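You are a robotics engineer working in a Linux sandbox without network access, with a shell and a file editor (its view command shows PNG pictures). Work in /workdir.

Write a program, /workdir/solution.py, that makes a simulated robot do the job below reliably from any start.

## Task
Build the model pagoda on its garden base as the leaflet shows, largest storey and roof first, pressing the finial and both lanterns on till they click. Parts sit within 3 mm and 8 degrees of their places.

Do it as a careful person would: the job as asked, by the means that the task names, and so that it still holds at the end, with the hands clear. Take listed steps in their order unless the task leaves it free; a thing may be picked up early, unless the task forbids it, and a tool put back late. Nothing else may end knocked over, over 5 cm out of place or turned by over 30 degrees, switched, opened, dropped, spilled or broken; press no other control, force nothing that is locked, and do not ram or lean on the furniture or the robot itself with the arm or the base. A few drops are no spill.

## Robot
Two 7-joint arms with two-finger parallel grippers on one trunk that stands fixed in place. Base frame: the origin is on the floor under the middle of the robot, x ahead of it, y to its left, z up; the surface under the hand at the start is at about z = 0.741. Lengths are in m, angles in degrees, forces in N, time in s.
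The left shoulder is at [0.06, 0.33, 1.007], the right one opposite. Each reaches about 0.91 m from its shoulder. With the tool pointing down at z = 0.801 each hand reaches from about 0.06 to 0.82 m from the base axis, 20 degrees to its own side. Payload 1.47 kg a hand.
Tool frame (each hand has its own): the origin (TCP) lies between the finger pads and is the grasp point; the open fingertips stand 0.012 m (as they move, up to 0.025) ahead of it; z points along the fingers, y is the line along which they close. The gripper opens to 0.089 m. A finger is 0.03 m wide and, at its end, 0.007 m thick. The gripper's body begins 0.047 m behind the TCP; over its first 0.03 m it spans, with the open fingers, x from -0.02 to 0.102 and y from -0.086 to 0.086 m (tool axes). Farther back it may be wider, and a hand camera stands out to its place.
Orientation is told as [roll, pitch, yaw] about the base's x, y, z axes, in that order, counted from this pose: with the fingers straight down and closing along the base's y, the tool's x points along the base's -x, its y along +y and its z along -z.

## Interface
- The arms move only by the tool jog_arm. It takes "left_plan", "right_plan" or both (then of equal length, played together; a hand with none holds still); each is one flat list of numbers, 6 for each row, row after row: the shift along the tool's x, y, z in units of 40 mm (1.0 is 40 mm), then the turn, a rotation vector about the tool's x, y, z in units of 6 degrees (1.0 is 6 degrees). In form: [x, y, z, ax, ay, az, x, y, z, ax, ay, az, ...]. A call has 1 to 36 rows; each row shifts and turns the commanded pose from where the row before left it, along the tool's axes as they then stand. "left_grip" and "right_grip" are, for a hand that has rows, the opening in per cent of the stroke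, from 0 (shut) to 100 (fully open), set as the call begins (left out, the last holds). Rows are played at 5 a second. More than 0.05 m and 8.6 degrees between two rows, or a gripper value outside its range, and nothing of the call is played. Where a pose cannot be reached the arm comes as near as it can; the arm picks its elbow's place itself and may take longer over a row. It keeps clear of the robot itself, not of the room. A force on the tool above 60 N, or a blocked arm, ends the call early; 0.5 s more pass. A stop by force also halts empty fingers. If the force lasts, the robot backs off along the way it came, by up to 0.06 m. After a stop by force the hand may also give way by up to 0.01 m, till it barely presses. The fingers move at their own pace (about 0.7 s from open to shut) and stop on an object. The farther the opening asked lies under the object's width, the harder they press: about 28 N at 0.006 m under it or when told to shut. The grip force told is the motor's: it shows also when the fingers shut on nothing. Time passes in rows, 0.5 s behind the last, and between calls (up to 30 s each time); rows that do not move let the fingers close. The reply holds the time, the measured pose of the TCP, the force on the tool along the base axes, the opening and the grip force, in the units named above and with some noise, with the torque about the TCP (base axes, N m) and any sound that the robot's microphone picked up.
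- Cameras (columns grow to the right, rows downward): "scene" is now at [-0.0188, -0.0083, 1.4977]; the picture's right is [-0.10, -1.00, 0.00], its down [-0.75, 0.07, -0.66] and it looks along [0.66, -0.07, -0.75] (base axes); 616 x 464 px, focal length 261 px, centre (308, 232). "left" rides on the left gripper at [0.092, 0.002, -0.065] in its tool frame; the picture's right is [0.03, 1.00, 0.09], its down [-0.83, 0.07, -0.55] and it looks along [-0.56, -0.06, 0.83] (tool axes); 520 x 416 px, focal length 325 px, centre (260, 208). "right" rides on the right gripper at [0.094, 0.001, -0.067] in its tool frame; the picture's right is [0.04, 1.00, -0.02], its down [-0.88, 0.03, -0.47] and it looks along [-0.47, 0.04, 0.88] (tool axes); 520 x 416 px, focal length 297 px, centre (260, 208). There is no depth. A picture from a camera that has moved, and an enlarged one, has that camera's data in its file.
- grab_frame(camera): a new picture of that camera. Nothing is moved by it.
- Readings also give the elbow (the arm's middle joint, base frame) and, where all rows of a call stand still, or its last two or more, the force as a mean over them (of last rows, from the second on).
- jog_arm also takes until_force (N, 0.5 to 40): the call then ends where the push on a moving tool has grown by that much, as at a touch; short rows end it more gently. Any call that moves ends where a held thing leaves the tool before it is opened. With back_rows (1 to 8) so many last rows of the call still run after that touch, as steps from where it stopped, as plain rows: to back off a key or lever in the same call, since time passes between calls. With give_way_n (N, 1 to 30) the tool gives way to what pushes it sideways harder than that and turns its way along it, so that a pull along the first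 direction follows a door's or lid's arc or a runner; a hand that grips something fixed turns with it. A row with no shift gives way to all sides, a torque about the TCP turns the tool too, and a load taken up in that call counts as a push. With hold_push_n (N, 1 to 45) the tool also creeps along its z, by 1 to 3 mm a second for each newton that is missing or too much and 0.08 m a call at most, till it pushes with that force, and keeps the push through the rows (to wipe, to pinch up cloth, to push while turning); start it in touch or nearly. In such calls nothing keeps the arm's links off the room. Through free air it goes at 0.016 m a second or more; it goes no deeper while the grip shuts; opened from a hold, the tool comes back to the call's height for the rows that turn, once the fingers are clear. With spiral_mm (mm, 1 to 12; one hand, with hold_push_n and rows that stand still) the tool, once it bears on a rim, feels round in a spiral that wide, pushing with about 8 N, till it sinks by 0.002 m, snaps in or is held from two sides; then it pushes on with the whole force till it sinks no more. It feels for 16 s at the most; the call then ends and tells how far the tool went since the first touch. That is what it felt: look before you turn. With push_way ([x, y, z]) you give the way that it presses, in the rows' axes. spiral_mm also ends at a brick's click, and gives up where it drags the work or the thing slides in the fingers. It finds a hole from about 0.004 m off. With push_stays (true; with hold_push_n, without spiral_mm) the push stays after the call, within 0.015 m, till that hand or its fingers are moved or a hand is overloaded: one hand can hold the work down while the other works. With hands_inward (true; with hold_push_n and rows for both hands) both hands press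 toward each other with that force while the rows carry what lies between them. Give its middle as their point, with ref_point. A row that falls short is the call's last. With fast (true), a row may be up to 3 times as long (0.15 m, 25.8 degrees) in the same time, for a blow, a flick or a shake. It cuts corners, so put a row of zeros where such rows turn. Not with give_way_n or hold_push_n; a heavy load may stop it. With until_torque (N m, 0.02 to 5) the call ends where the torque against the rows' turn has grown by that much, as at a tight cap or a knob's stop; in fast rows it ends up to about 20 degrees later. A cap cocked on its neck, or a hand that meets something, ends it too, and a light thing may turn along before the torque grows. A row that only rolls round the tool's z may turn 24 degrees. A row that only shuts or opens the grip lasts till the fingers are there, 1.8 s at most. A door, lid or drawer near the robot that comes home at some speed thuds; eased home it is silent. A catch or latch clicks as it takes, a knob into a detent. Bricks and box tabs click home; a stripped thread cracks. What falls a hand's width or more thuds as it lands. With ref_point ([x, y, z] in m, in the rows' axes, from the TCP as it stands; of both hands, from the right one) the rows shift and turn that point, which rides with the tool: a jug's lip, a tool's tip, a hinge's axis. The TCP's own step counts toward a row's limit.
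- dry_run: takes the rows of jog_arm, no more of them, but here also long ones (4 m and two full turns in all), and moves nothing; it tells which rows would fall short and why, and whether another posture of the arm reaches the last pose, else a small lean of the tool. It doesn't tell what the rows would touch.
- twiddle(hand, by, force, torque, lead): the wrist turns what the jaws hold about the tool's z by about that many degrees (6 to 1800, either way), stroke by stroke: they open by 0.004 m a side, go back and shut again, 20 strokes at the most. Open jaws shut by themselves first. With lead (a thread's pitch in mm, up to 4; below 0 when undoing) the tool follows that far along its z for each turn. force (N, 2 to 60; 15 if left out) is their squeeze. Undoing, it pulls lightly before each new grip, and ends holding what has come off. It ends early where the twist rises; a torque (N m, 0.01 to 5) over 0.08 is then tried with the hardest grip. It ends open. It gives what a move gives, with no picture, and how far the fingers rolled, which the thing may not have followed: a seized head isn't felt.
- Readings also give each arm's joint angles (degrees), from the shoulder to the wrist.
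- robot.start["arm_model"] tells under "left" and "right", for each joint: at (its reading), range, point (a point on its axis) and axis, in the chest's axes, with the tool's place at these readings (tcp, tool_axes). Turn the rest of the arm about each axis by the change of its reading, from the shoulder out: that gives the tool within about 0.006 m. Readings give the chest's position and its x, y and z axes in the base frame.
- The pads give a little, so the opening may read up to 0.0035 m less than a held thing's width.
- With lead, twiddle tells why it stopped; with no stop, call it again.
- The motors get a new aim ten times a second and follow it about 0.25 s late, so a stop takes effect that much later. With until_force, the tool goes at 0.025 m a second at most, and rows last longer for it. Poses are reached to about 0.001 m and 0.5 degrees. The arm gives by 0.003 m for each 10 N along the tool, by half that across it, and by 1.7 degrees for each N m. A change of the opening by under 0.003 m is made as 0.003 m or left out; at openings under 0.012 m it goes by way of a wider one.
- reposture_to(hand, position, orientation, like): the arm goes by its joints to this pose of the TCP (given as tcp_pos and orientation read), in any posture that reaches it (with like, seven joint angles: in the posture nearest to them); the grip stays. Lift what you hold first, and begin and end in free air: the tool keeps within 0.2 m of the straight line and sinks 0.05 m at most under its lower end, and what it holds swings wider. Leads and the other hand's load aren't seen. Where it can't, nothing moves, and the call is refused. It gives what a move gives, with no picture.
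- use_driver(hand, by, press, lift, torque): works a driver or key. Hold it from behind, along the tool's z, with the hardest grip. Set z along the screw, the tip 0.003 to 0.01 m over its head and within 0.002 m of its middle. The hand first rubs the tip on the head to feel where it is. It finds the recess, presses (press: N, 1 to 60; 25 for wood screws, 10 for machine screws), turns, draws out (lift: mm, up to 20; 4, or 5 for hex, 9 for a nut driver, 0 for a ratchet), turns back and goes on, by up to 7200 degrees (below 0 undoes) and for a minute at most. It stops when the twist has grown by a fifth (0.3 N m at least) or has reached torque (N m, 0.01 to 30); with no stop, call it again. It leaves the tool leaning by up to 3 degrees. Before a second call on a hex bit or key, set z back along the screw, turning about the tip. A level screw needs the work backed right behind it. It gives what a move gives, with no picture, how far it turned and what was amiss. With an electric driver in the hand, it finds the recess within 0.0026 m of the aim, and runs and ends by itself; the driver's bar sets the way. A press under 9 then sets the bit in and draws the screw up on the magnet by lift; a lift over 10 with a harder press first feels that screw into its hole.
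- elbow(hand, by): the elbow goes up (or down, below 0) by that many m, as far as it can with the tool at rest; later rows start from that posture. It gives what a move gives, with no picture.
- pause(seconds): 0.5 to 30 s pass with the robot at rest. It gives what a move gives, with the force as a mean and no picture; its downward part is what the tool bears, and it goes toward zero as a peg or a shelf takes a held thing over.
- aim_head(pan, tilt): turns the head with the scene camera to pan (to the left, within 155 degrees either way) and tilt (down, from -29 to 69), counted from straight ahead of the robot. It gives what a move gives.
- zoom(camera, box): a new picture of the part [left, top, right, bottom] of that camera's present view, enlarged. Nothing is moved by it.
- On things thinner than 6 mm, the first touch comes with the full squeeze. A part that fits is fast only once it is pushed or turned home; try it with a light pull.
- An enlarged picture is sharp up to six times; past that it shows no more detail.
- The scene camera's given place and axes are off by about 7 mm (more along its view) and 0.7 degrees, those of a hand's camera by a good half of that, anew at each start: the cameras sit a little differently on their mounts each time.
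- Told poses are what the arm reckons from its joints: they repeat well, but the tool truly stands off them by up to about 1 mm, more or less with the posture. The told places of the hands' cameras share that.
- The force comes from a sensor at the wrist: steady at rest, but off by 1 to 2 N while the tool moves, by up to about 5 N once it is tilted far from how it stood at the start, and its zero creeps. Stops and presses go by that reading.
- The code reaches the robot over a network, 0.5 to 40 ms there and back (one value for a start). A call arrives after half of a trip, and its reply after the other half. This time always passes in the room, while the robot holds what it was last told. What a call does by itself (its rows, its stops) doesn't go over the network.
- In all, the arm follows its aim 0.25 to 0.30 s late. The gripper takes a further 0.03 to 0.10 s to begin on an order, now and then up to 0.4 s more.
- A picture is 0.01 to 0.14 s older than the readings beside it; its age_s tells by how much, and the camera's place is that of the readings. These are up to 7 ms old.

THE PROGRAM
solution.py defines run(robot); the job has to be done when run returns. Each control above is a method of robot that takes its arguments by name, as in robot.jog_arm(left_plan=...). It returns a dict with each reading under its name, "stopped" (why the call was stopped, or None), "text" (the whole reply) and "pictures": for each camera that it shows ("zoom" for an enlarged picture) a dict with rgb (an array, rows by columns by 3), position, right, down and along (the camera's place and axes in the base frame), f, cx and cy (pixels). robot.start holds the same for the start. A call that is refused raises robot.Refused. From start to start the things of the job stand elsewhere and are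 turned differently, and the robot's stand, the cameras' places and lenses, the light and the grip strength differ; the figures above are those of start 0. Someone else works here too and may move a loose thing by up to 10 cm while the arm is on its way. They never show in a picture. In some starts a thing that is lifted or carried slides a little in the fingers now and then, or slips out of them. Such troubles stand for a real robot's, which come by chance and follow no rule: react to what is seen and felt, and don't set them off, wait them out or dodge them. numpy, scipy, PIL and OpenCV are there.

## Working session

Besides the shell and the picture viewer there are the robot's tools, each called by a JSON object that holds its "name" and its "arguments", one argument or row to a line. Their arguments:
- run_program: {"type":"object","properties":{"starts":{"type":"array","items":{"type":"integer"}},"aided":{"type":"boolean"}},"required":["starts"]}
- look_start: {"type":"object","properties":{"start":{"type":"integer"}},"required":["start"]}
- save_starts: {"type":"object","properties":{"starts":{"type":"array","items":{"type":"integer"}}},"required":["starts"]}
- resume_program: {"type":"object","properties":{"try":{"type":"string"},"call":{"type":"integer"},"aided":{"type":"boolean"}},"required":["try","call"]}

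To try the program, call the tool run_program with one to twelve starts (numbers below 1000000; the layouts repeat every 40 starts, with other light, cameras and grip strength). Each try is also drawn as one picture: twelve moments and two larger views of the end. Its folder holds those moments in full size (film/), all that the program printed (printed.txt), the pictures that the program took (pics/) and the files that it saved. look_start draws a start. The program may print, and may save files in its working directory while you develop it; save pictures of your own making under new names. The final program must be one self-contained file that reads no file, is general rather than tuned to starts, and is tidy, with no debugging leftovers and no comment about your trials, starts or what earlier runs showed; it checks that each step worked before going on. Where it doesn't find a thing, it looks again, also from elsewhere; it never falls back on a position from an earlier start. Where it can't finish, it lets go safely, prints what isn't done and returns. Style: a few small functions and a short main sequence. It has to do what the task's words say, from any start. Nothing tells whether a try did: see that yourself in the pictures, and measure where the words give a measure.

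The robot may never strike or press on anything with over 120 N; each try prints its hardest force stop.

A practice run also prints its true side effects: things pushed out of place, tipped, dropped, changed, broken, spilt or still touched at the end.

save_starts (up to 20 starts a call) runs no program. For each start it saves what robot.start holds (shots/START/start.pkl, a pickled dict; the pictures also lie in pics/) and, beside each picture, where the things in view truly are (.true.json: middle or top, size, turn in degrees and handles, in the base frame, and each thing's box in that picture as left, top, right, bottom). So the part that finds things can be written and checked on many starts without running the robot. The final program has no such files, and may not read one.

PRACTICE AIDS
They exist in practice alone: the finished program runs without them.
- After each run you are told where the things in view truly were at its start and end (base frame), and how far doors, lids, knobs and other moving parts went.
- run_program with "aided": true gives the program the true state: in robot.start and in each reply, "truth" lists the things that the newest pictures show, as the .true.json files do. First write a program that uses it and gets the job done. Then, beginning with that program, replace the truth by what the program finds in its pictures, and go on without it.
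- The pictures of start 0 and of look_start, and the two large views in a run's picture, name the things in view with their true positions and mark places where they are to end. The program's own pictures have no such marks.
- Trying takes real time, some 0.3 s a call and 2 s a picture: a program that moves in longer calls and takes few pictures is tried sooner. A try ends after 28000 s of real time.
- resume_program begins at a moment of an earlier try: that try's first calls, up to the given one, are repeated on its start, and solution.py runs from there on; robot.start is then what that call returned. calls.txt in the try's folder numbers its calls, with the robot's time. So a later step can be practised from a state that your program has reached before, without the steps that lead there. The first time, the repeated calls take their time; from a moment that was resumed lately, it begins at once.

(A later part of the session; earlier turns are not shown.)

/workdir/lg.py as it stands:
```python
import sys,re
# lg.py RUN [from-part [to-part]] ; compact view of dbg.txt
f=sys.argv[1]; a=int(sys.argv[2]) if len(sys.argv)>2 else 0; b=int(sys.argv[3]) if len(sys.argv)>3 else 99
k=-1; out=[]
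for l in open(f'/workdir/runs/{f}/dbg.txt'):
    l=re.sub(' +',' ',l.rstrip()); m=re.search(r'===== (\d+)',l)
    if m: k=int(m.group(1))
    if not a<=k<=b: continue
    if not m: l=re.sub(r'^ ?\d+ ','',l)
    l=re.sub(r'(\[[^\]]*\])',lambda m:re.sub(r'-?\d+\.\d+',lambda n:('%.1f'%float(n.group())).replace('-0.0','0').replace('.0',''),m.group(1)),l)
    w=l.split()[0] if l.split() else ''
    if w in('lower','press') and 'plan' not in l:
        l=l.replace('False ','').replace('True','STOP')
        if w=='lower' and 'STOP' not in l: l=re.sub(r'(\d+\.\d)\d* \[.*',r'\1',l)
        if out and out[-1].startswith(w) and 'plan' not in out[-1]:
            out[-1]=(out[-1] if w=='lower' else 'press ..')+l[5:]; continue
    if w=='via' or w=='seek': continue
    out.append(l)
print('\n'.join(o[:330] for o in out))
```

```bash
cd /workdir && ls && wc -l src/*.py && cat src/j_act.py
```

```text
bak
build.py
data
dev
ed.py
lg.py
mk.py
mont.py
pics
runs
shots
sm.sh
solution.py
src
start0
tab.py
tab2.py
   162 src/a_geometry.py
   170 src/b_shapes.py
   187 src/c_vision.py
    99 src/c_vmatch.py
    97 src/d_kinematics.py
   266 src/e_robot.py
   142 src/f_setup.py
   175 src/g_survey.py
    99 src/h_look.py
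   180 src/i_plan.py
   131 src/i_rescue.py
   258 src/j_act.py
   133 src/k_main.py
  2099 total
# ---------------------------------------------------------------- taking, fitting and letting go

TOUCH = 3       # N


def opening(rig, part, tool, width):
    """How wide the fingers have room to open round a part."""
    gaps = np.array([2, 2.5, 3.5, 5, 7]) * MM
    costs = crowding(np.array([tool] * len(gaps)), width, gaps, rig.obstacles([part])) + MM / gaps
    return width + 2 * gaps[costs.argmin()]


def empty(move):
    return move.arm.width < max(move.width - 5.5 * MM, 1.5 * MM)


def check_grip(move):
    if not -3.5 * MM < move.arm.width - move.width < 1.5 * MM:
        raise Trouble(f"the fingers do not hold the {move.part.name} as they should")


def approach(rig, move, width):
    """Brings the opened fingers down round the part, after a last look with the hand's own camera."""
    arm, part = move.arm, move.part
    arm.other.retire()
    arm.grip(width)
    rise = part.points()[:, 2].max() - (part.pose @ move.tool)[2, 3] + 2 * HOVER
    arm.travel(backed_off(part.pose @ move.tool, rise))
    whole, (focus, radius) = arm.camera.whole(), part.handle()
    views = [arm.camera.close_up(whole, focus, radius + 8 * MM)]
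    score = settle(rig, part, views, (1.5, 1.5, 1, 0.1, 0.1, 0.3))
    DBG('  hover', score, part.pose, arm.pose)
    SNAP('hover', views, [part], rig)
    if score < ABSENT and share_in_view(rig, part, whole) > 0.6:
        raise Trouble(f"the {part.name} is no longer where it was")
    tool = part.pose @ move.tool
    arm.follow([backed_off(tool, height) for height in np.r_[rise - 5 * MM:0:-2.5 * MM, 0]], until_force=TOUCH)
    DBG('  down', untwist(inverse(tool) @ arm.pose) * 1000)
    if apart(arm.pose, tool)[0] > 1.8 * MM:
        arm.slide(backed_off(arm.pose, rise), 5 * MM)
        raise Trouble(f"the fingers met something on their way to the {part.name}")


def take(rig, move):
    """Grips the part and lifts it."""
    arm, part = move.arm, move.part
    approach(rig, move, opening(rig, part, part.pose @ move.tool, move.width))
    arm.grip(max(0, move.width - 7 * MM))
    arm.load, arm.hold = part, inverse(arm.pose) @ part.pose
    if move.place.support is rig.mat and 2 * MM < move.width - arm.width < 6 * MM:
        move.width = arm.width
        arm.grip(move.width - 7 * MM)
    DBG('  gripped', move.width * 1000, arm.width * 1000, arm.reading("grasp_force"), arm.reading("contact_force"))
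    check_grip(move)
    arm.slide(shift(z=max(2 * HOVER, depth_in_place(move))) @ arm.pose, 5 * MM, until_force=4 * TOUCH)
    check_grip(move)


def tool_at(move, height):
    """The tool's pose with the held part so far above its place."""
    return move.place.pose(height) @ inverse(move.arm.hold)


def height_of(move):
    return move.part.pose[2, 3] - move.place.pose()[2, 3]


def above_place(move):
    return np.linalg.norm((move.part.pose - move.place.pose())[:2, 3]) < HOVER


def depth_in_place(move):
    """How far the part has to rise to be well clear of its place."""
    return above_place(move) * max(0, move.place.entry + HOVER - height_of(move))


def meeting(move):
    """Points round the mouth of a place and on the end of the part that goes to it."""
    part, mouth = move.part, move.place.pose(move.place.entry)
    end = part.mesh.points[part.mesh.points[:, 2] < 45 * MM]
    return np.r_[apply(shift(z=-8 * MM) @ mouth, end), apply(shift(z=max(0, height_of(move) - move.place.entry)) @ mouth, end)]


def look_on(move, points, eyes):
    """Takes the free hand to where its camera sees the points across these eyes' lines of sight, if it can."""
    arm, place = move.arm, move.place
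    sweep = np.concatenate([shift(z=rise) @ arm.boxes() for rise in np.linspace(-height_of(move), HOVER, 4)])
    with contextlib.suppress(Trouble):
        vantage(arm.other, points, [move.part, place.support, place.guide], points.mean(0) - eyes, sweep)


def glance(arms, focus, radius):
    """A close-up and a whole view from each of these hands' cameras."""
    wholes = [arm.camera.whole() for arm in arms]
    return [(arm.camera.close_up(whole, focus, radius), whole) for arm, whole in zip(arms, wholes)]


def watch(rig, move, points):
    """Looks at the part with the hands' cameras, and trues its pose against what it is to sit on."""
    arm, part, place = move.arm, move.part, move.place
    focus, radius = (points.min(0) + points.max(0)) / 2, np.ptp(points, axis=0).max() / 2 + 15 * MM
    pairs = glance([arm.other] * arm.other.faces(focus), focus, radius)
    if part.long and arm.load:
        look_on(move, points, [arm.eye, arm.other.eye])
        pairs += glance([arm.other], focus, radius)
    else:
        pairs += glance([arm], focus, radius)
    views = [view for pair in pairs for view in pair[:1 + part.long]]
    pivot, spreads = (arm.pose, (2, 0.5, 2, 1.5, 4, 1.5)) if arm.load else (frame(part.centre()), (1.5, 1.5, 2, 3, 3, 3))
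    before = part.pose
    score = track(rig, part, views, pivot, spreads)
    near = [thing for thing in (rig.base, *rig.built) if np.linalg.norm(thing.centre() - focus) < radius + thing.radius]
    freedoms = [(thing, thing.pose, (0.1, 0.1, 0.3, 0.1, 0.1, 0.1) if thing.long and not arm.load else (0.001,) * 6)
                for thing in near] + [(part, pivot, spreads)]
    views = fit(freedoms, views, rig.things)
    if part.shape.period == ROUND:
        part.pose = part.pose @ turn("z", -bearing((inverse(before) @ part.pose)[:3, 0]))
    if arm.load:
        arm.hold = inverse(arm.pose) @ part.pose
    DBG('  watch', score, 'off', untwist(inverse(place.pose(place.entry if arm.load else 0)) @ part.pose) * np.repeat([1000, 57.3], 3), 'moved', untwist(inverse(pivot) @ part.pose @ inverse(before) @ pivot) * np.repeat([1000, 57.3], 3), 'support', [certainty(thing, views, rig.things) for thing in near], 'tip' if place.guide else '', place.guide.top() * 1000 if place.guide else '')
    SNAP('watch', views, [f[0] for f in freedoms], rig)
    return score


def line_up(rig, move):
    """Brings the held part just over the mouth of its place, by sight."""
    arm, place = move.arm, move.place
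    for _ in range(4):
        check_grip(move)
        if watch(rig, move, meeting(move)) < ABSENT:
            raise Trouble(f"the {move.part.name} is not to be seen between the fingers")
        if np.all(np.less(apart(arm.aim @ arm.hold, place.pose(place.entry + 5 * MM)), (1.5 * MM, 1.5))):
            return
        arm.slide(tool_at(move, place.entry + 17 * MM), 5 * MM, until_force=TOUCH)
        arm.slide(tool_at(move, place.entry + 5 * MM), 3 * MM, until_force=TOUCH)
    raise Trouble(f"the {move.part.name} cannot be lined up with its place")


def lower(move, ring):
    """Lowers the held part into its place, slowly at the mouth and at the end; where it catches, tries a hair aside,
    at spots round the first, second or third ring."""
    arm, place = move.arm, move.place
    hair = (0.5 * ring + 0.7 * move.part.long) * MM
    for aside in [shift()] + [frame(turn("z", degrees)[:3, 0] * hair) for degrees in range(0, 360, 120 // ring)]:
        heights = [height_of(move)]
        while heights[-1] > place.drop:
            midway = place.drop + 6 * MM < heights[-1] < place.entry - 12 * MM
            heights.append(max(place.drop, heights[-1] - (3 if midway else 1) * MM))
        stopped = arm.follow([aside @ tool_at(move, height) for height in heights], until_force=1.3 * TOUCH)
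        DBG('  lower', bool(stopped), untwist(inverse(place.pose(height_of(move))) @ move.part.pose)[:2] * 1000, height_of(move) * 1000, arm.reading("contact_force"))
        check_grip(move)
        if height_of(move) < place.drop + 1.3 * MM:
            return True
        arm.slide(shift(z=3 * MM) @ arm.pose)
    return False


def put(rig, move):
    """Carries the held part to its place and sets it in."""
    arm, part, place = move.arm, move.part, move.place
    arm.travel(tool_at(move, place.entry + HOVER))
    check_grip(move)
    if place.support is rig.mat:
        return arm.slide(tool_at(move, place.drop), 2 * MM, until_force=TOUCH)
    look_on(move, meeting(move), [arm.eye])
    for ring in (1, 2, 3):
        line_up(rig, move)
        if lower(move, ring):
            return
        arm.slide(shift(z=place.entry + 8 * MM - height_of(move)) @ arm.pose, 5 * MM)
    raise Trouble(f"the {part.name} does not go in")


def let_go(rig, move):
    """Opens the fingers and draws them up and away."""
    arm, part = move.arm, move.part
    arm.load = None
    arm.grip(opening(rig, part, arm.pose, max(move.width, arm.width)))
    arm.slide(backed_off(arm.pose, part.points()[:, 2].max() - arm.pose[2, 3] + 1.5 * HOVER), 6 * MM)


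def press(rig, part):
    """Presses straight down on a part's point, harder and harder, till it clicks."""
    move = plan_press(rig, part)
    arm, pushed, seen = move.arm, np.zeros(3), part.pose
    approach(rig, move, move.width)
    part.pose, straight, rest = seen, arm.pose[:3, 3], arm.reading("contact_force")
    while not rig.clicked and (force := arm.reading("contact_force") - rest)[2] < 43 and pushed[2] > -0.06:
        drift = straight - arm.pose[:3, 3]
        DBG('  press', drift * 1000, force)
        if drift[2] > 10 * MM:
            break
        step = np.r_[(drift + 0.25 * MM * force)[:2], -2 * MM]
        arm.slide(frame(step) @ arm.aim)
        pushed += step
    arm.slide(frame(-pushed) @ arm.aim, 4 * MM)
    arm.slide(shift(z=HOVER) @ arm.pose, 4 * MM)
    if not rig.clicked:
        raise Trouble(f"the {part.name} does not click")


def nudge(rig, move):
    """Shoves a part gently with the shut fingers."""
    arm, part = move.arm, move.part
    DBG('nudge', part.name, move.cost, part.pose @ move.tool, move.push * 1000)
    approach(rig, move, 0)
    start = arm.pose[:3, 3]
    arm.slide(frame(move.push) @ arm.aim, 2.5 * MM, until_force=1.5 * TOUCH)
    DBG('  nudged', (arm.pose[:3, 3] - start) * 1000, arm.reading("contact_force"))
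    part.pose = frame(arm.pose[:3, 3] - start - unit(move.push) * 3 * MM) @ part.pose
    arm.slide(frame(-unit(move.push) * 2 * MM) @ arm.pose)
    arm.slide(shift(z=2.5 * HOVER) @ arm.pose, 4 * MM)


def seated(part, place):
    """Whether the part sits in its place."""
    off = inverse(place.pose()) @ part.pose
    turned = part.shape.period != ROUND and abs(wrap(bearing(off[:3, 0]), part.shape.period)) > 5
    miss = apply(off, part.middle) - part.middle
    miss[2] -= np.clip(miss[2], 0, place.drop * place.clicks)
    return np.linalg.norm(miss) < 2.2 * MM and angle(off[:3, 2], UP) < 3 and not turned


def put_back(rig, move, origin):
    """Sets what the fingers still hold down where it came from; a part that has left them has to be found anew."""
    arm, part, tool = move.arm, move.part, origin @ move.tool
    if not empty(move) and apart(arm.pose, tool)[0] > 2 * HOVER:
        arm.slide(shift(z=depth_in_place(move)) @ arm.pose, 5 * MM)
        with contextlib.suppress(Trouble):
            arm.travel(shift(z=2 * HOVER) @ tool)
    if not empty(move):
        arm.slide(shift(z=tool[2, 3] - arm.pose[2, 3]) @ arm.pose, 2 * MM, until_force=TOUCH)
    fallen = empty(move)
    let_go(rig, move)
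    if fallen and above_place(move):
        part.pose = move.place.pose()
    elif fallen:
        part.pose = shift(z=rig.mat.pose[2, 3] - part.points()[:, 2].min()) @ part.pose
        rig.forget(part)


def carry_out(rig, move):
    """Makes a move, and looks how the part then lies."""
    DBG('move', move.part.name, move.arm.hand, move.cost, 'tool', move.tool, 'to', move.place.pose())
    origin = move.part.pose
    try:
        take(rig, move)
        put(rig, move)
    except Trouble:
        DBG('mishap', __import__('sys').exc_info()[1], move.arm.width * 1000, move.part.pose)
        if move.arm.load:
            put_back(rig, move, origin)
        raise
    let_go(rig, move)
    move.part.pose = shift(z=-height_of(move)) @ move.part.pose
    focus, radius = move.part.handle()
    if move.place.support is not rig.mat and watch(rig, move, focus + np.array([[-0.8], [0.8]]) * radius) < ABSENT:
        raise Trouble(f"the {move.part.name} did not stay where it was put")
```

```bash
cd /workdir && cat src/k_main.py
```

```text
# ---------------------------------------------------------------- the job

def follow_base(rig, whole):
    """Notes any shift of the garden base, and with it of all that is built on it."""
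    view, base = rig.head.close_up(whole, rig.base.centre(), 0.15), rig.base
    poses = [about(base, turn("z", yaw)) for yaw in sorted(range(-30, 31, 2), key=abs)]
    found = base.at(match(base, [view], poses, ball(0.11, 1.5 * MM), 1.5 * MM, rig.things)[1])
    score = settle(rig, found, [view], (3, 3, 0.01, 0.01, 0.01, 2))
    DBG('  base', score, untwist(inverse(base.pose) @ found.pose) * np.repeat([1000, 57.3], 3))
    SNAP('base', [view], [found], rig)
    if score > FAINT and np.any(np.greater(apart(base.pose, found.pose), (1.2 * MM, 1))):
        motion = found.pose @ inverse(base.pose)
        for thing in (base, *rig.built):
            thing.pose = motion @ thing.pose


def check_model(rig):
    """Looks the model over with the head camera; an uppermost part that is not in its place no longer counts as built."""
    for arm in rig.arms:
        arm.retire()
    whole, seats = rig.head.whole(), places(rig)
    follow_base(rig, whole)
    buried = [thing for part in rig.built for thing in (seats[part].support, seats[part].guide)]
    for part in [part for part in rig.built if part not in buried and presence(rig, part, rig.head, whole) < ABSENT]:
        if all(np.linalg.norm(other.centre() - part.centre()) > other.radius for other in rig.loose()):
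            inspect(rig, part)
            if part.pose is None or not seated(part, seats[part]):
                rig.built.remove(part)
                raise Trouble(f"the {part.name} is no longer in its place")


def locate(rig, part):
    """Finds just how a part lies, and where its neighbours are."""
    for _ in range(4):
        survey(rig, part)
        inspect(rig, part)
        if all(other.pose is not None or other in rig.unfound for other in rig.parts):
            return
    survey(rig, part)


def perform(rig, part, move):
    if np.isinf(move.cost):
        raise Trouble(f"there is no room to grip the {part.name}")
    (carry_out if move.place else nudge)(rig, move)


def will_be_boxed_in(rig, part):
    """Whether a loose part will be hard to take once the parts before it are in their places."""
    if part.pose is None or np.linalg.norm(under(rig, part) - rig.base.pose[:3, 3]) > 0.18:
        return False
    seats, poses = places(rig), {other: other.pose for other in rig.parts[:rig.parts.index(part)]}
    for other in poses:
        other.pose = seats[other].pose()
    cost = plan(rig, part, seats[part]).cost
    for other, pose in poses.items():
        other.pose = pose
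    return cost > HARD


def clear_site(rig):
    """Moves those parts away that the model would box in."""
    for part in rig.loose():
        for attempt in range(4):
            if not will_be_boxed_in(rig, part):
                break
            DBG('boxed in', part.name, part.pose)
            with contextlib.suppress(Trouble):
                locate(rig, part)
                perform(rig, part, plan_rescue(rig, part, attempt / 2))


def mount(rig, part, mishaps):
    """Gets a part to its place, by as many moves as that takes, and presses it home if it is to click."""
    place = places(rig)[part]
    for _ in range(16):
        locate(rig, part)
        if mishaps:
            check_model(rig)
        if not seated(part, place):
            move = plan(rig, part, place)
            if move.cost + 2 * max(0, mishaps - 1) > HARD and not part.long:
                rescue = plan_rescue(rig, part, mishaps)
                move = rescue if rescue.cost + 5 < move.cost + 2 * mishaps else move
            perform(rig, part, move)
            mishaps = 0
        if seated(part, place):
            if place.clicks and not rig.clicked:
                press(rig, part)
                part.pose = place.pose()
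            rig.built, rig.clicked = [*rig.built, part], False
            return
    raise Trouble(f"the {part.name} could not be brought to its place")


def build(rig):
    """Mounts the parts in the leaflet's order and checks the model; a part that gives trouble is tried again."""
    mishaps = dict.fromkeys(rig.parts, 0)
    while True:
        try:
            for part in rig.parts:
                if part not in rig.built:
                    mount(rig, part, mishaps[part])
                    mishaps[part] += 1
            return check_model(rig)
        except Trouble:
            DBG('TROUBLE', __import__('sys').exc_info()[1])
            mishaps[part] += 1
            if mishaps[part] > 6:
                raise


def twice_if_needed(step, *arguments):
    try:
        step(*arguments)
    except Trouble:
        DBG('TROUBLE', __import__('sys').exc_info()[1])
        step(*arguments)


def run(robot):
    rig = Rig(robot)
    try:
        twice_if_needed(get_ready, rig)
        twice_if_needed(survey, rig, rig.parts[0])
        clear_site(rig)
        build(rig)
    except Trouble as trouble:
        left = [name for name in kit() if name not in [part.name for part in rig.built]]
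        print(f"Stopped, because {trouble}. Not done: {', '.join(left) or 'the last check'}.")
    for arm in rig.arms:
        with contextlib.suppress(Trouble):
            arm.retire()
```

```bash
cd /workdir && cat src/h_look.py && ls runs | tail -15 && python3 lg.py 036_start34 13 13 | cut -c1-260 | head -60
```

```text
# ---------------------------------------------------------------- looking closely

def vantage(arm, points, subjects, across=(), keep_off=()):
    """Takes the hand to where its camera sees the points clearly: from above, or across other lines of sight."""
    centre = (points.min(0) + points.max(0)) / 2
    poses = [arm.looking_at(centre, attitude(arm.outward(centre) + heading, tilt) @ turn("z", roll), distance, -8)
             for distance in (0.17, 0.23, 0.3, 0.4) for heading in range(-60, 61, 30) for tilt in range(0, 101, 20)
             for roll in (0, -60, 60)]
    screens = box_faces(np.concatenate([arm.other.boxes()] + [thing.pose @ thing.boxes for thing in arm.rig.standing()
                                                              if thing not in subjects]))

    def worth(pose):
        eye = pose @ arm.mount
        sight, seen = centre - eye[:3, 3], apply(inverse(eye), points[::1 + len(points) // 60])
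        clear = first_hit(apply(inverse(eye), screens), seen / seen[:, 2:])[0] > seen[:, 2] - 8 * MM
        slant = min([min(np.sin(np.radians(angle(sight, line))), 0.94) for line in across] or [-unit(sight)[2] ** 3])
        return (clear.mean() + 0.02) * slant / (np.linalg.norm(sight) + 0.25 + 0.0006 * apart(pose, arm.pose)[1])

    best = sorted(((worth(pose), pose) for pose in arm.within_reach(poses, keep_off)), key=first)[-20:]
    for _, pose in sorted(best, key=lambda one: -one[0] * (0.15 + max(arm.headroom(one[1]), -10 * MM)))[:8]:
        with contextlib.suppress(Trouble):
            return arm.travel(pose)
    raise Trouble(f"the {arm.hand} camera cannot get a view of the {subjects[0].name}")


def share_in_view(rig, thing, view):
    points = thing.points()
    return (view.inside(view.project(points)) & seen_from(view, points, covers_of(view, thing, rig.things), 5 * MM)).mean()


def presence(rig, part, camera, whole):
    """How well a camera's present view bears a part out at its place; in doubt, an enlarged one decides."""
    (focus, radius), spreads = part.handle(), (2, 2, 1, 1, 1, 4)
    score = settle(rig, part.at(part.pose), [whole], spreads) * (radius > 12 * whole.pixel_size(focus))
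    if score < FAINT:
        view = camera.close_up(whole, focus, radius + 10 * MM)
        score = max(score, settle(rig, part.at(part.pose), [view], spreads))
        SNAP('presence', [view], [part], rig)
    DBG('  presence', camera.name, part.name, score) if score < FAINT or camera is rig.head else 0
    return score


def check_neighbours(rig, part, camera, whole):
    """Forgets the place of any loose part near this one that the view should show there but does not."""
    for other in rig.loose():
        near = other is not part and np.linalg.norm((other.centre() - part.centre())[:2]) < 0.17
        if near and share_in_view(rig, other, whole) > 0.8 and presence(rig, other, camera, whole) < ABSENT:
            DBG('gone', other.name)
            rig.forget(other)


def track(rig, part, views, pivot, spreads):
    """Fits a part that may have slid or swung a little about a pivot's y; tells how well the views bear it out."""
    size, sway = min(part.radius / 25, 1.2 * MM), min(4, 0.25 / part.radius)
    poses = [pivot @ turn("y", k * sway) @ inverse(pivot) @ part.pose for k in sorted(range(-5, 6), key=abs)]
    offsets = ball(12 * size, size, spreads[1] * MM)[:, (0, 2, 1)] @ pivot[:3, :3].T
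    rival = part.at(match(part, views, poses, offsets, size, rig.things)[1])
    scores = [settle(rig, thing, views, spreads, pivot=pivot) for thing in (part, rival)]
    if scores[1] > scores[0] + 0.04:
        DBG('  jumped', scores)
        part.pose = rival.pose
    return max(scores)


def nearer_arm(rig, part):
    return min(rig.arms, key=lambda arm: np.linalg.norm(arm.home[:3, 3] - part.centre()))


def inspect(rig, part):
    """Finds just how a loose part lies, from two close views."""
    arm = nearer_arm(rig, part)
    arm.other.retire()
    supposed = part.at(part.pose)
    wholes, views, (focus, radius), across = [], [], part.handle(), [part.pose[:3, 2]] * int(part.long)
    for _ in range(2):
        vantage(arm, part.points()[np.linalg.norm(part.points() - focus, axis=1) < radius + MM], [part], across)
        wholes.append(arm.camera.whole())
        views.append(arm.camera.close_up(wholes[-1], focus, radius + 15 * MM))
        across.append(focus - views[-1].pose[:3, 3])
        if len(views) == 1:
            check_neighbours(rig, part, arm.camera, wholes[0])
    if part.long:
        score = track(rig, part, views + wholes, frame(focus), (2, 2, 3, 1, 1, 1))
    else:
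        rivals = [part, part.at(guess(rig, part, views, under(rig, part))[1])]
        finds = [(settle(rig, rival, views), rival.pose) for rival in rivals]
        if max(finds, key=first)[0] < SURE:
            finds += [guess_askew(rig, part, views, pose) for _, pose in finds]
            DBG('  askew', finds)
        score, part.pose = max(finds, key=first)
    axis = part.pose[:3, 2]
    if part.shape.period == ROUND:
        part.pose = frame(part.pose[:3, 3]) @ turn("z", bearing(axis)) @ turn("y", angle(axis, UP))
    DBG('inspect', part.name, score, part.pose)
    SNAP('inspect', views, [part], rig)
    if score < FAINT:
        part.pose = supposed.pose
        rig.forget(part)
        rig.doubted.append(supposed)
034_start15
035_start15
035_start17
036_start14
036_start16
036_start20
036_start25
036_start26
036_start27
036_start28
036_start30
036_start32
036_start33
036_start34
036_start35
1834 ===== 13 pillar call 903 t 1120.200
inspect pillar 0.533 <760.1 -270.6 749.4 y-48.1 t0.2>
plan pillar 0.651 [inf 0.4] [0.5 0.6]
move pillar right 0.651 tool <-4.8 -8.3 256.8 y60.0 t130.0> to <683.4 116.0 763.3 y-24.3 t0.0>
hover 0.510 <759.5 -271.5 749.3 y-48.1 t0.2> <751.0 -273.4 1068.0 y11.6 t130.3>
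down [0.1 -0.1 -0.1 2.4 -2.4 2.1]
gripped 4.904 4.800 26.1000 [0.7 -0.1 0]
watch 0.443 off [0.9 -0.4 26.4 0.2 0 0.3] moved [1.1 0.3 -1.4 0.1 0.2 0.1] support [0.5 0.5 0.1 0.6] tip [682.4 116 967.4]
watch 0.432 off [0 1.3 10.7 0.2 0 0.2] moved [4.4 -0.1 -3.7 0.1 0 0.1] support [0.5 0.5 0.1 0.5] tip [682.4 116 967.4]
watch 0.413 off [0 1.1 10.1 0.1 0 0.2] moved [3.9 -0.2 -3.1 -0.1 -0.1 -0.1] support [0.5 0.5 0.1 0.5] tip [682.4 116 967.4]
watch 0.449 off [1 0.2 9 -0.1 -0.1 0.2] moved [3 0.1 -2.2 -0.1 -0.1 -0.1] support [0.5 0.5 0.1 0.5] tip [682.4 116 967.4]
mishap the pillar cannot be lined up with its place 4.800 <682.0 115.6 981.8 y-24.2 t0.1>
TROUBLE the pillar cannot be lined up with its place
inspect pillar 0.091 <758.1 -271.2 794.4 y-40.9 t0.8>
pillar 0.134 <841.6 -240.5 742.8 y-0.0 t0.7>
survey [pillar] missing []
inspect pillar 0.237 <775.0 -250.8 746.5 y-88.6 t89.3>
pillar 0.139 <841.7 -240.7 742.6 y-0.1 t0.6>
survey [pillar] missing []
inspect pillar 0.336 <774.3 -284.6 762.3 y92.4 t93.4>
base 0.358 [0.2 1.4 0 0 0 2.8]
presence scene left lantern 0.499
presence scene right lantern 0.488
presence scene stair 0.467
presence scene roof 5 0.273
plan pillar inf [inf inf] [0.5 0.6]
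TROUBLE there is no room to grip the pillar
tight route 0.750
jumped [0.2 0.3]
inspect pillar 0.282 <776.7 -281.2 757.9 y93.0 t92.7>
base 0.431 [-0.4 -1.4 0 0 0 -2.8]
presence scene left lantern 0.477
presence scene right lantern 0.496
presence scene stair 0.470
presence scene roof 5 0.273
plan pillar inf [inf inf] [0.5 0.6]
TROUBLE there is no room to grip the pillar
inspect pillar 0.306 <776.5 -281.0 758.8 y93.0 t92.9>
base 0.426 [0.1 0 0 0 0 0]
presence scene left lantern 0.475
presence scene right lantern 0.496
presence scene stair 0.469
presence scene roof 5 0.280
plan pillar inf [inf inf] [0.5 0.6]
TROUBLE there is no room to grip the pillar
inspect pillar 0.279 <775.2 -281.1 759.7 y93.2 t92.9>
base 0.428 [0.1 0 0 0 0 0]
presence scene left lantern 0.480
presence scene right lantern 0.491
presence scene stair 0.469
presence scene roof 5 0.285
plan pillar inf [inf inf] [0.5 0.6]
TROUBLE there is no room to grip the pillar
inspect pillar 0.282 <775.1 -281.0 757.4 y93.2 t92.5>
base 0.430 [0.1 0 0 0 0 0]
presence scene left lantern 0.484
presence scene right lantern 0.490
presence scene stair 0.470
presence scene roof 5 0.284
plan pillar inf [inf inf] [0.5 0.6]
```

```bash
cd /workdir && grep -n "SNAP\|snap" dev/m_main.py | head; cat dev/show.py; ls runs/036_start34 | head -8; ls runs/036_start34 | wc -l; sed -n 1834,1900p runs/036_start34/dbg.txt | cut -c1-140 | grep -n -i "watch\|snap"
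```

```text
44:    _OUT[0]=open('dbg.txt','w'); SNAPPING[0]=True; rig=None
from lib import *
import os
ims=[]; k=float(os.environ.get('K',1))
for f in sys.argv[1:]:
    n=os.path.basename(glob.glob('/workdir/runs/'+f+'*.pkl')[0])[:-4].split('_')[-1]
    rig,V=snap(f); T=[p for p in rig.parts if p.name.replace(' ','')==n or p in rig.built or os.environ.get('ALL')]
    ims+=[draw(v,[rig.base]+T,k,rig.things,count=300) for v in V]
mont(ims,'../pics/m.png',int(os.environ.get('C',2)),1)
calls.txt
dbg.txt
endtruth.pkl
film
film.png
moves.txt
pics
printed.txt
273
```

```bash
cd /workdir && ls runs/036_start34 | grep -i pillar | head -20; ls runs/036_start33 | grep -i pillar | head -50 | tr '\n' ' '
```

```text
s085_inspect_pillar.jpg
s085_inspect_pillar.pkl
s086_hover_pillar.jpg
s086_hover_pillar.pkl
s087_watch_pillar.jpg
s087_watch_pillar.pkl
s088_watch_pillar.jpg
s088_watch_pillar.pkl
s089_watch_pillar.jpg
s089_watch_pillar.pkl
s090_watch_pillar.jpg
s090_watch_pillar.pkl
s091_inspect_pillar.jpg
s091_inspect_pillar.pkl
s093_inspect_pillar.jpg
s093_inspect_pillar.pkl
s095_inspect_pillar.jpg
s095_inspect_pillar.pkl
s100_inspect_pillar.jpg
s100_inspect_pillar.pkl
s073_inspect_pillar.jpg s073_inspect_pillar.pkl s074_hover_pillar.jpg s074_hover_pillar.pkl s075_watch_pillar.jpg s075_watch_pillar.pkl s076_watch_pillar.jpg s076_watch_pillar.pkl s077_watch_pillar.jpg s077_watch_pillar.pkl s078_inspect_pillar.jpg s078_inspect_pillar.pkl s079_hover_pillar.jpg s079_hover_pillar.pkl s080_watch_pillar.jpg s080_watch_pillar.pkl s081_watch_pillar.jpg s081_watch_pillar.pkl s082_watch_pillar.jpg s082_watch_pillar.pkl s083_inspect_pillar.jpg s083_inspect_pillar.pkl s084_hover_pillar.jpg s084_hover_pillar.pkl s085_watch_pillar.jpg s085_watch_pillar.pkl s086_watch_pillar.jpg s086_watch_pillar.pkl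 s087_watch_pillar.jpg s087_watch_pillar.pkl s088_inspect_pillar.jpg s088_inspect_pillar.pkl s089_hover_pillar.jpg s089_hover_pillar.pkl s090_watch_pillar.jpg s090_watch_pillar.pkl s091_watch_pillar.jpg s091_watch_pillar.pkl s092_watch_pillar.jpg s092_watch_pillar.pkl s093_inspect_pillar.jpg s093_inspect_pillar.pkl s094_hover_pillar.jpg s094_hover_pillar.pkl s095_watch_pillar.jpg s095_watch_pillar.pkl s096_watch_pillar.jpg s096_watch_pillar.pkl s097_watch_pillar.jpg s097_watch_pillar.pkl 
```

```bash
cd /workdir/dev && K=1.0 C=4 python3 show.py 036_start34/s088 036_start34/s090 && python3 -c "
from PIL import Image
im=Image.open('/workdir/pics/m.png'); print(im.size)"
```

```text
(2080, 832)
```

View /workdir/pics/m.png

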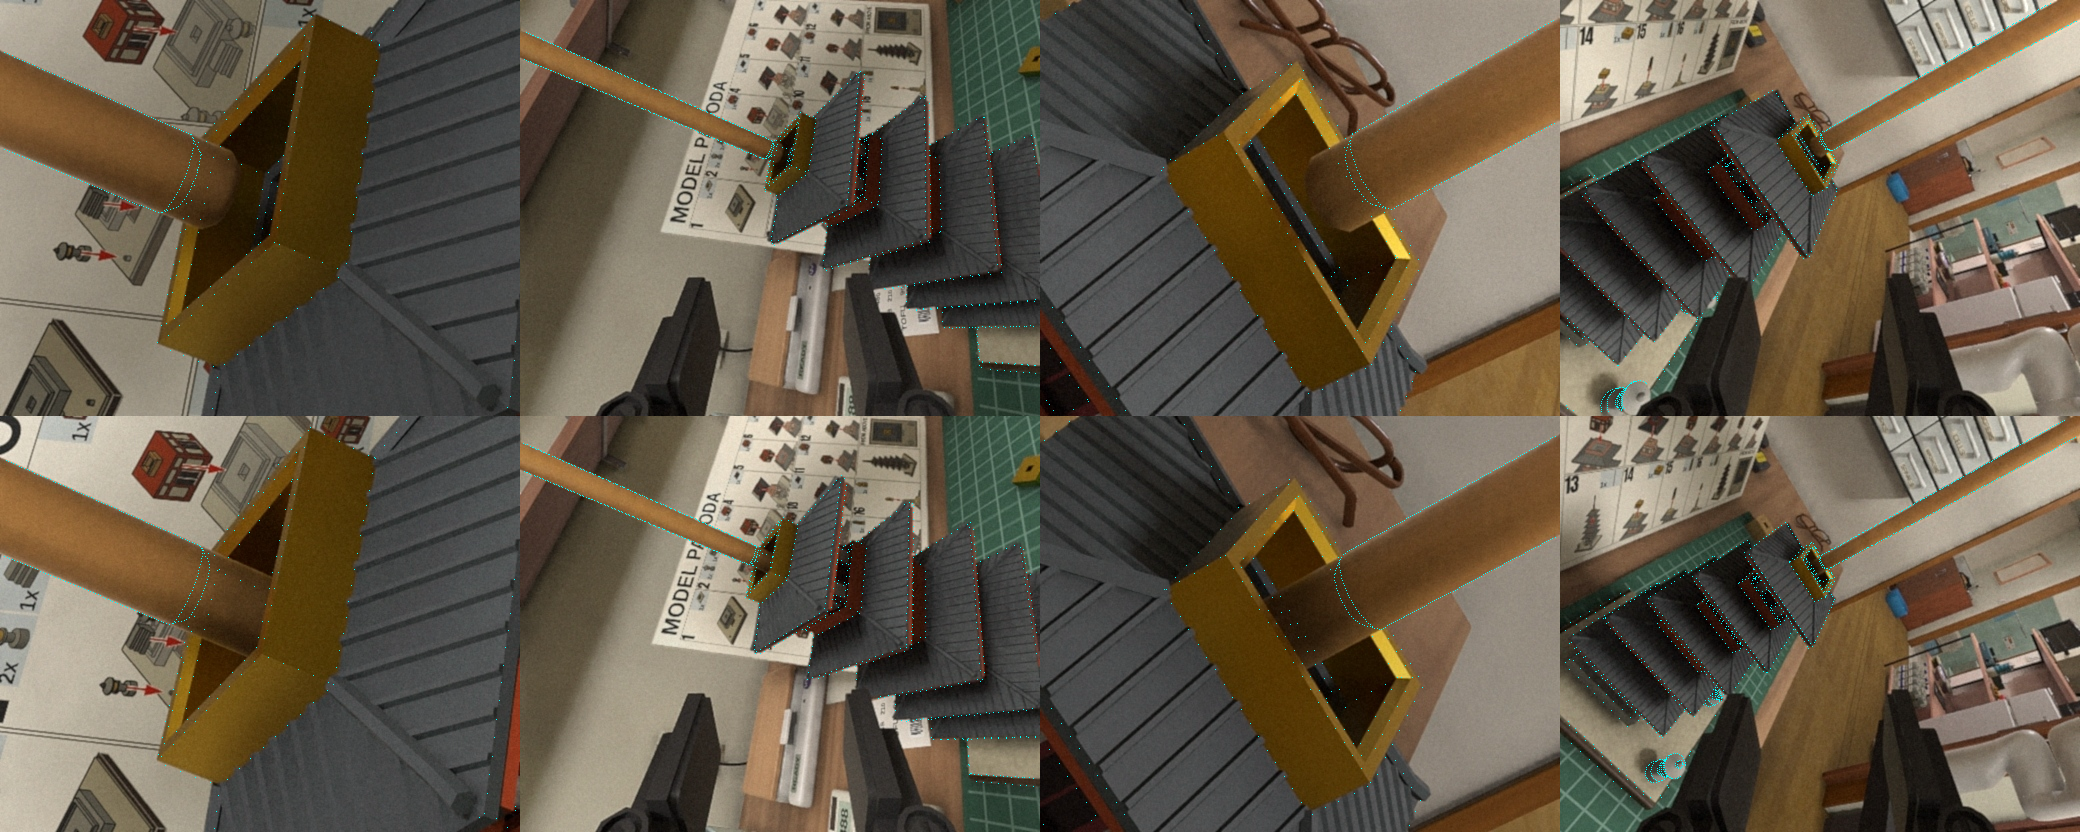

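```bash
cd /workdir && python3 lg.py 036_start33 13 13 | cut -c1-220 | head -42; cd dev;  K=1.0 C=4 python3 show.py 036_start33/s077 036_start33/s078
```

```text
1603 ===== 13 pillar call 805 t 967.500
inspect pillar 0.487 <703.8 -322.5 758.2 y35.8 t0.1>
plan pillar 0.511 [inf 0.4] [0.5 0.5]
move pillar right 0.511 tool <-7.0 4.0 243.3 y-30.0 t140.0> to <628.5 48.0 768.3 y66.3 t0.0>
hover 0.408 <704.8 -321.8 758.1 y35.8 t0.1> <696.3 -322.8 1060.8 y5.9 t140.3>
down [0.2 0.3 -0.2 4.8 -3.5 -1]
gripped 4.606 4.400 25.5000 [-0.3 -0.3 0.7]
jumped [0.4 0.5]
watch 0.502 off [0.8 -1.7 21 -0.1 0 -0.1] moved [-1.5 0.7 3.8 -0.1 0 -0.1] support [0.5 0.4 0.1 0.6] tip [628.4 47.6 960.4]
watch 0.468 off [0.1 -0.1 5.2 0 0 -0.1] moved [0.1 0.3 -0.1 0 0 0] support [0.5 0.5 0.1 0.6] tip [628.4 47.6 960.4]
lower STOP [0.8 -0.8] 80.711 [-0.3 -0.3 0.4] STOP [0.6 -1] 44.811 [-0.3 -0.5 0.3] [0.7 0.5] 1.5
watch 0.461 off [-0.6 -0.6 2.7 -0.3 0.1 -0.2] moved [0.2 -1.6 2.7 0 -0.1 0] support [0.4 0.4 0.2 0.5] tip [628.4 47.6 960.4]
inspect pillar 0.441 <625.8 48.0 771.6 y79.0 t0.3>
plan pillar 0.478 [0.4 0.4] [0.5 0.5]
move pillar left 0.478 tool <0.0 5.3 242.8 y-90.0 t150.0> to <628.5 48.0 768.3 y66.3 t0.0>
hover 0.385 <626.3 47.4 771.8 y79.0 t0.3> <620.8 50.6 1074.9 y-10.8 t150.0>
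down [-0.8 -0.3 0.8 1.4 -0.3 -0.3]
gripped 4.606 4.400 26.0000 [0 0.4 0.2]
jumped [0.3 0.4]
watch 0.411 off [0.2 -2 20.5 -0.3 -0.1 -0.1] moved [-1 0.4 4.4 0.1 0.3 0.1] support [0.4 0.4 0.1 0.6] tip [628.4 47.6 960.4]
watch 0.461 off [0.1 0.8 4.8 0.1 0.1 -0.2] moved [-0.3 -0.2 0.1 0 0 0] support [0.4 0.4 0.2 0.5] tip [628.4 47.6 960.4]
lower [-1.8 1.5] 0.5
watch 0.491 off [-1.7 0.2 1.9 0 0.2 -0.2] moved [1.1 -0.2 1.9 -0.1 -0.1 0] support [0.2 0.3 0.3 0.5] tip [628.4 47.6 960.4]
inspect pillar 0.404 <625.5 48.6 771.8 y-0.4 t0.2>
plan pillar 0.452 [0.4 0.4] [0.5 0.5]
move pillar left 0.452 tool <-4.6 2.6 242.8 y-30.0 t150.0> to <628.5 48.0 768.3 y6.3 t0.0>
hover 0.371 <625.6 48.0 771.9 y-0.4 t0.2> <621.5 51.3 1074.6 y-30.3 t150.3>
down [0.5 -0.3 0.3 0.6 -3 -0.9]
gripped 4.606 4.400 25.9000 [0.1 0.3 -0.2]
~~ 949 jog_arm pagoda roof [ 2. -1. 0.] 1
jumped [0.3 0.5]
watch 0.479 off [3 -0.9 20.4 -0.1 -0.6 0.1] moved [-1.8 0.1 4.5 0.2 0.4 0.1] support [0.4 0.4 0.1 0.6] tip [628.4 47.6 960.4]
watch 0.486 off [-0.1 0.1 5.7 0 0 0.1] moved [0.2 0 0 -0.1 -0.2 0] support [0.4 0.4 0.1 0.6] tip [628.4 47.6 960.4]
lower [-1.3 -0.7] 1.4
watch 0.478 off [-1 -0.6 2.3 0 0.2 0.1] moved [0.6 0.1 2.3 0 0.2 0] support [0.2 0.3 0.3 0.5] tip [628.4 47.6 960.4]
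inspect pillar 0.428 <625.4 48.2 771.5 y-14.1 t0.4>
plan pillar 0.469 [0.4 0.4] [0.5 0.5]
move pillar left 0.469 tool <-5.3 0.0 242.8 y0.0 t150.0> to <628.5 48.0 768.3 y-23.7 t0.0>
hover 0.404 <625.7 47.6 771.7 y-14.1 t0.4> <621.3 49.2 1074.4 y-14.0 t150.4>
down [0.8 0.2 0.5 2.3 -0.7 -1.5]
gripped 4.606 4.400 25.9000 [0 -0.1 0.1]
watch 0.489 off [2 1.5 20.6 0.4 -0.4 0.1] moved [-1.8 0.4 4.1 0.3 0.5 0.2] support [0.4 0.4 0.1 0.6] tip [628.4 47.6 960.4]
```

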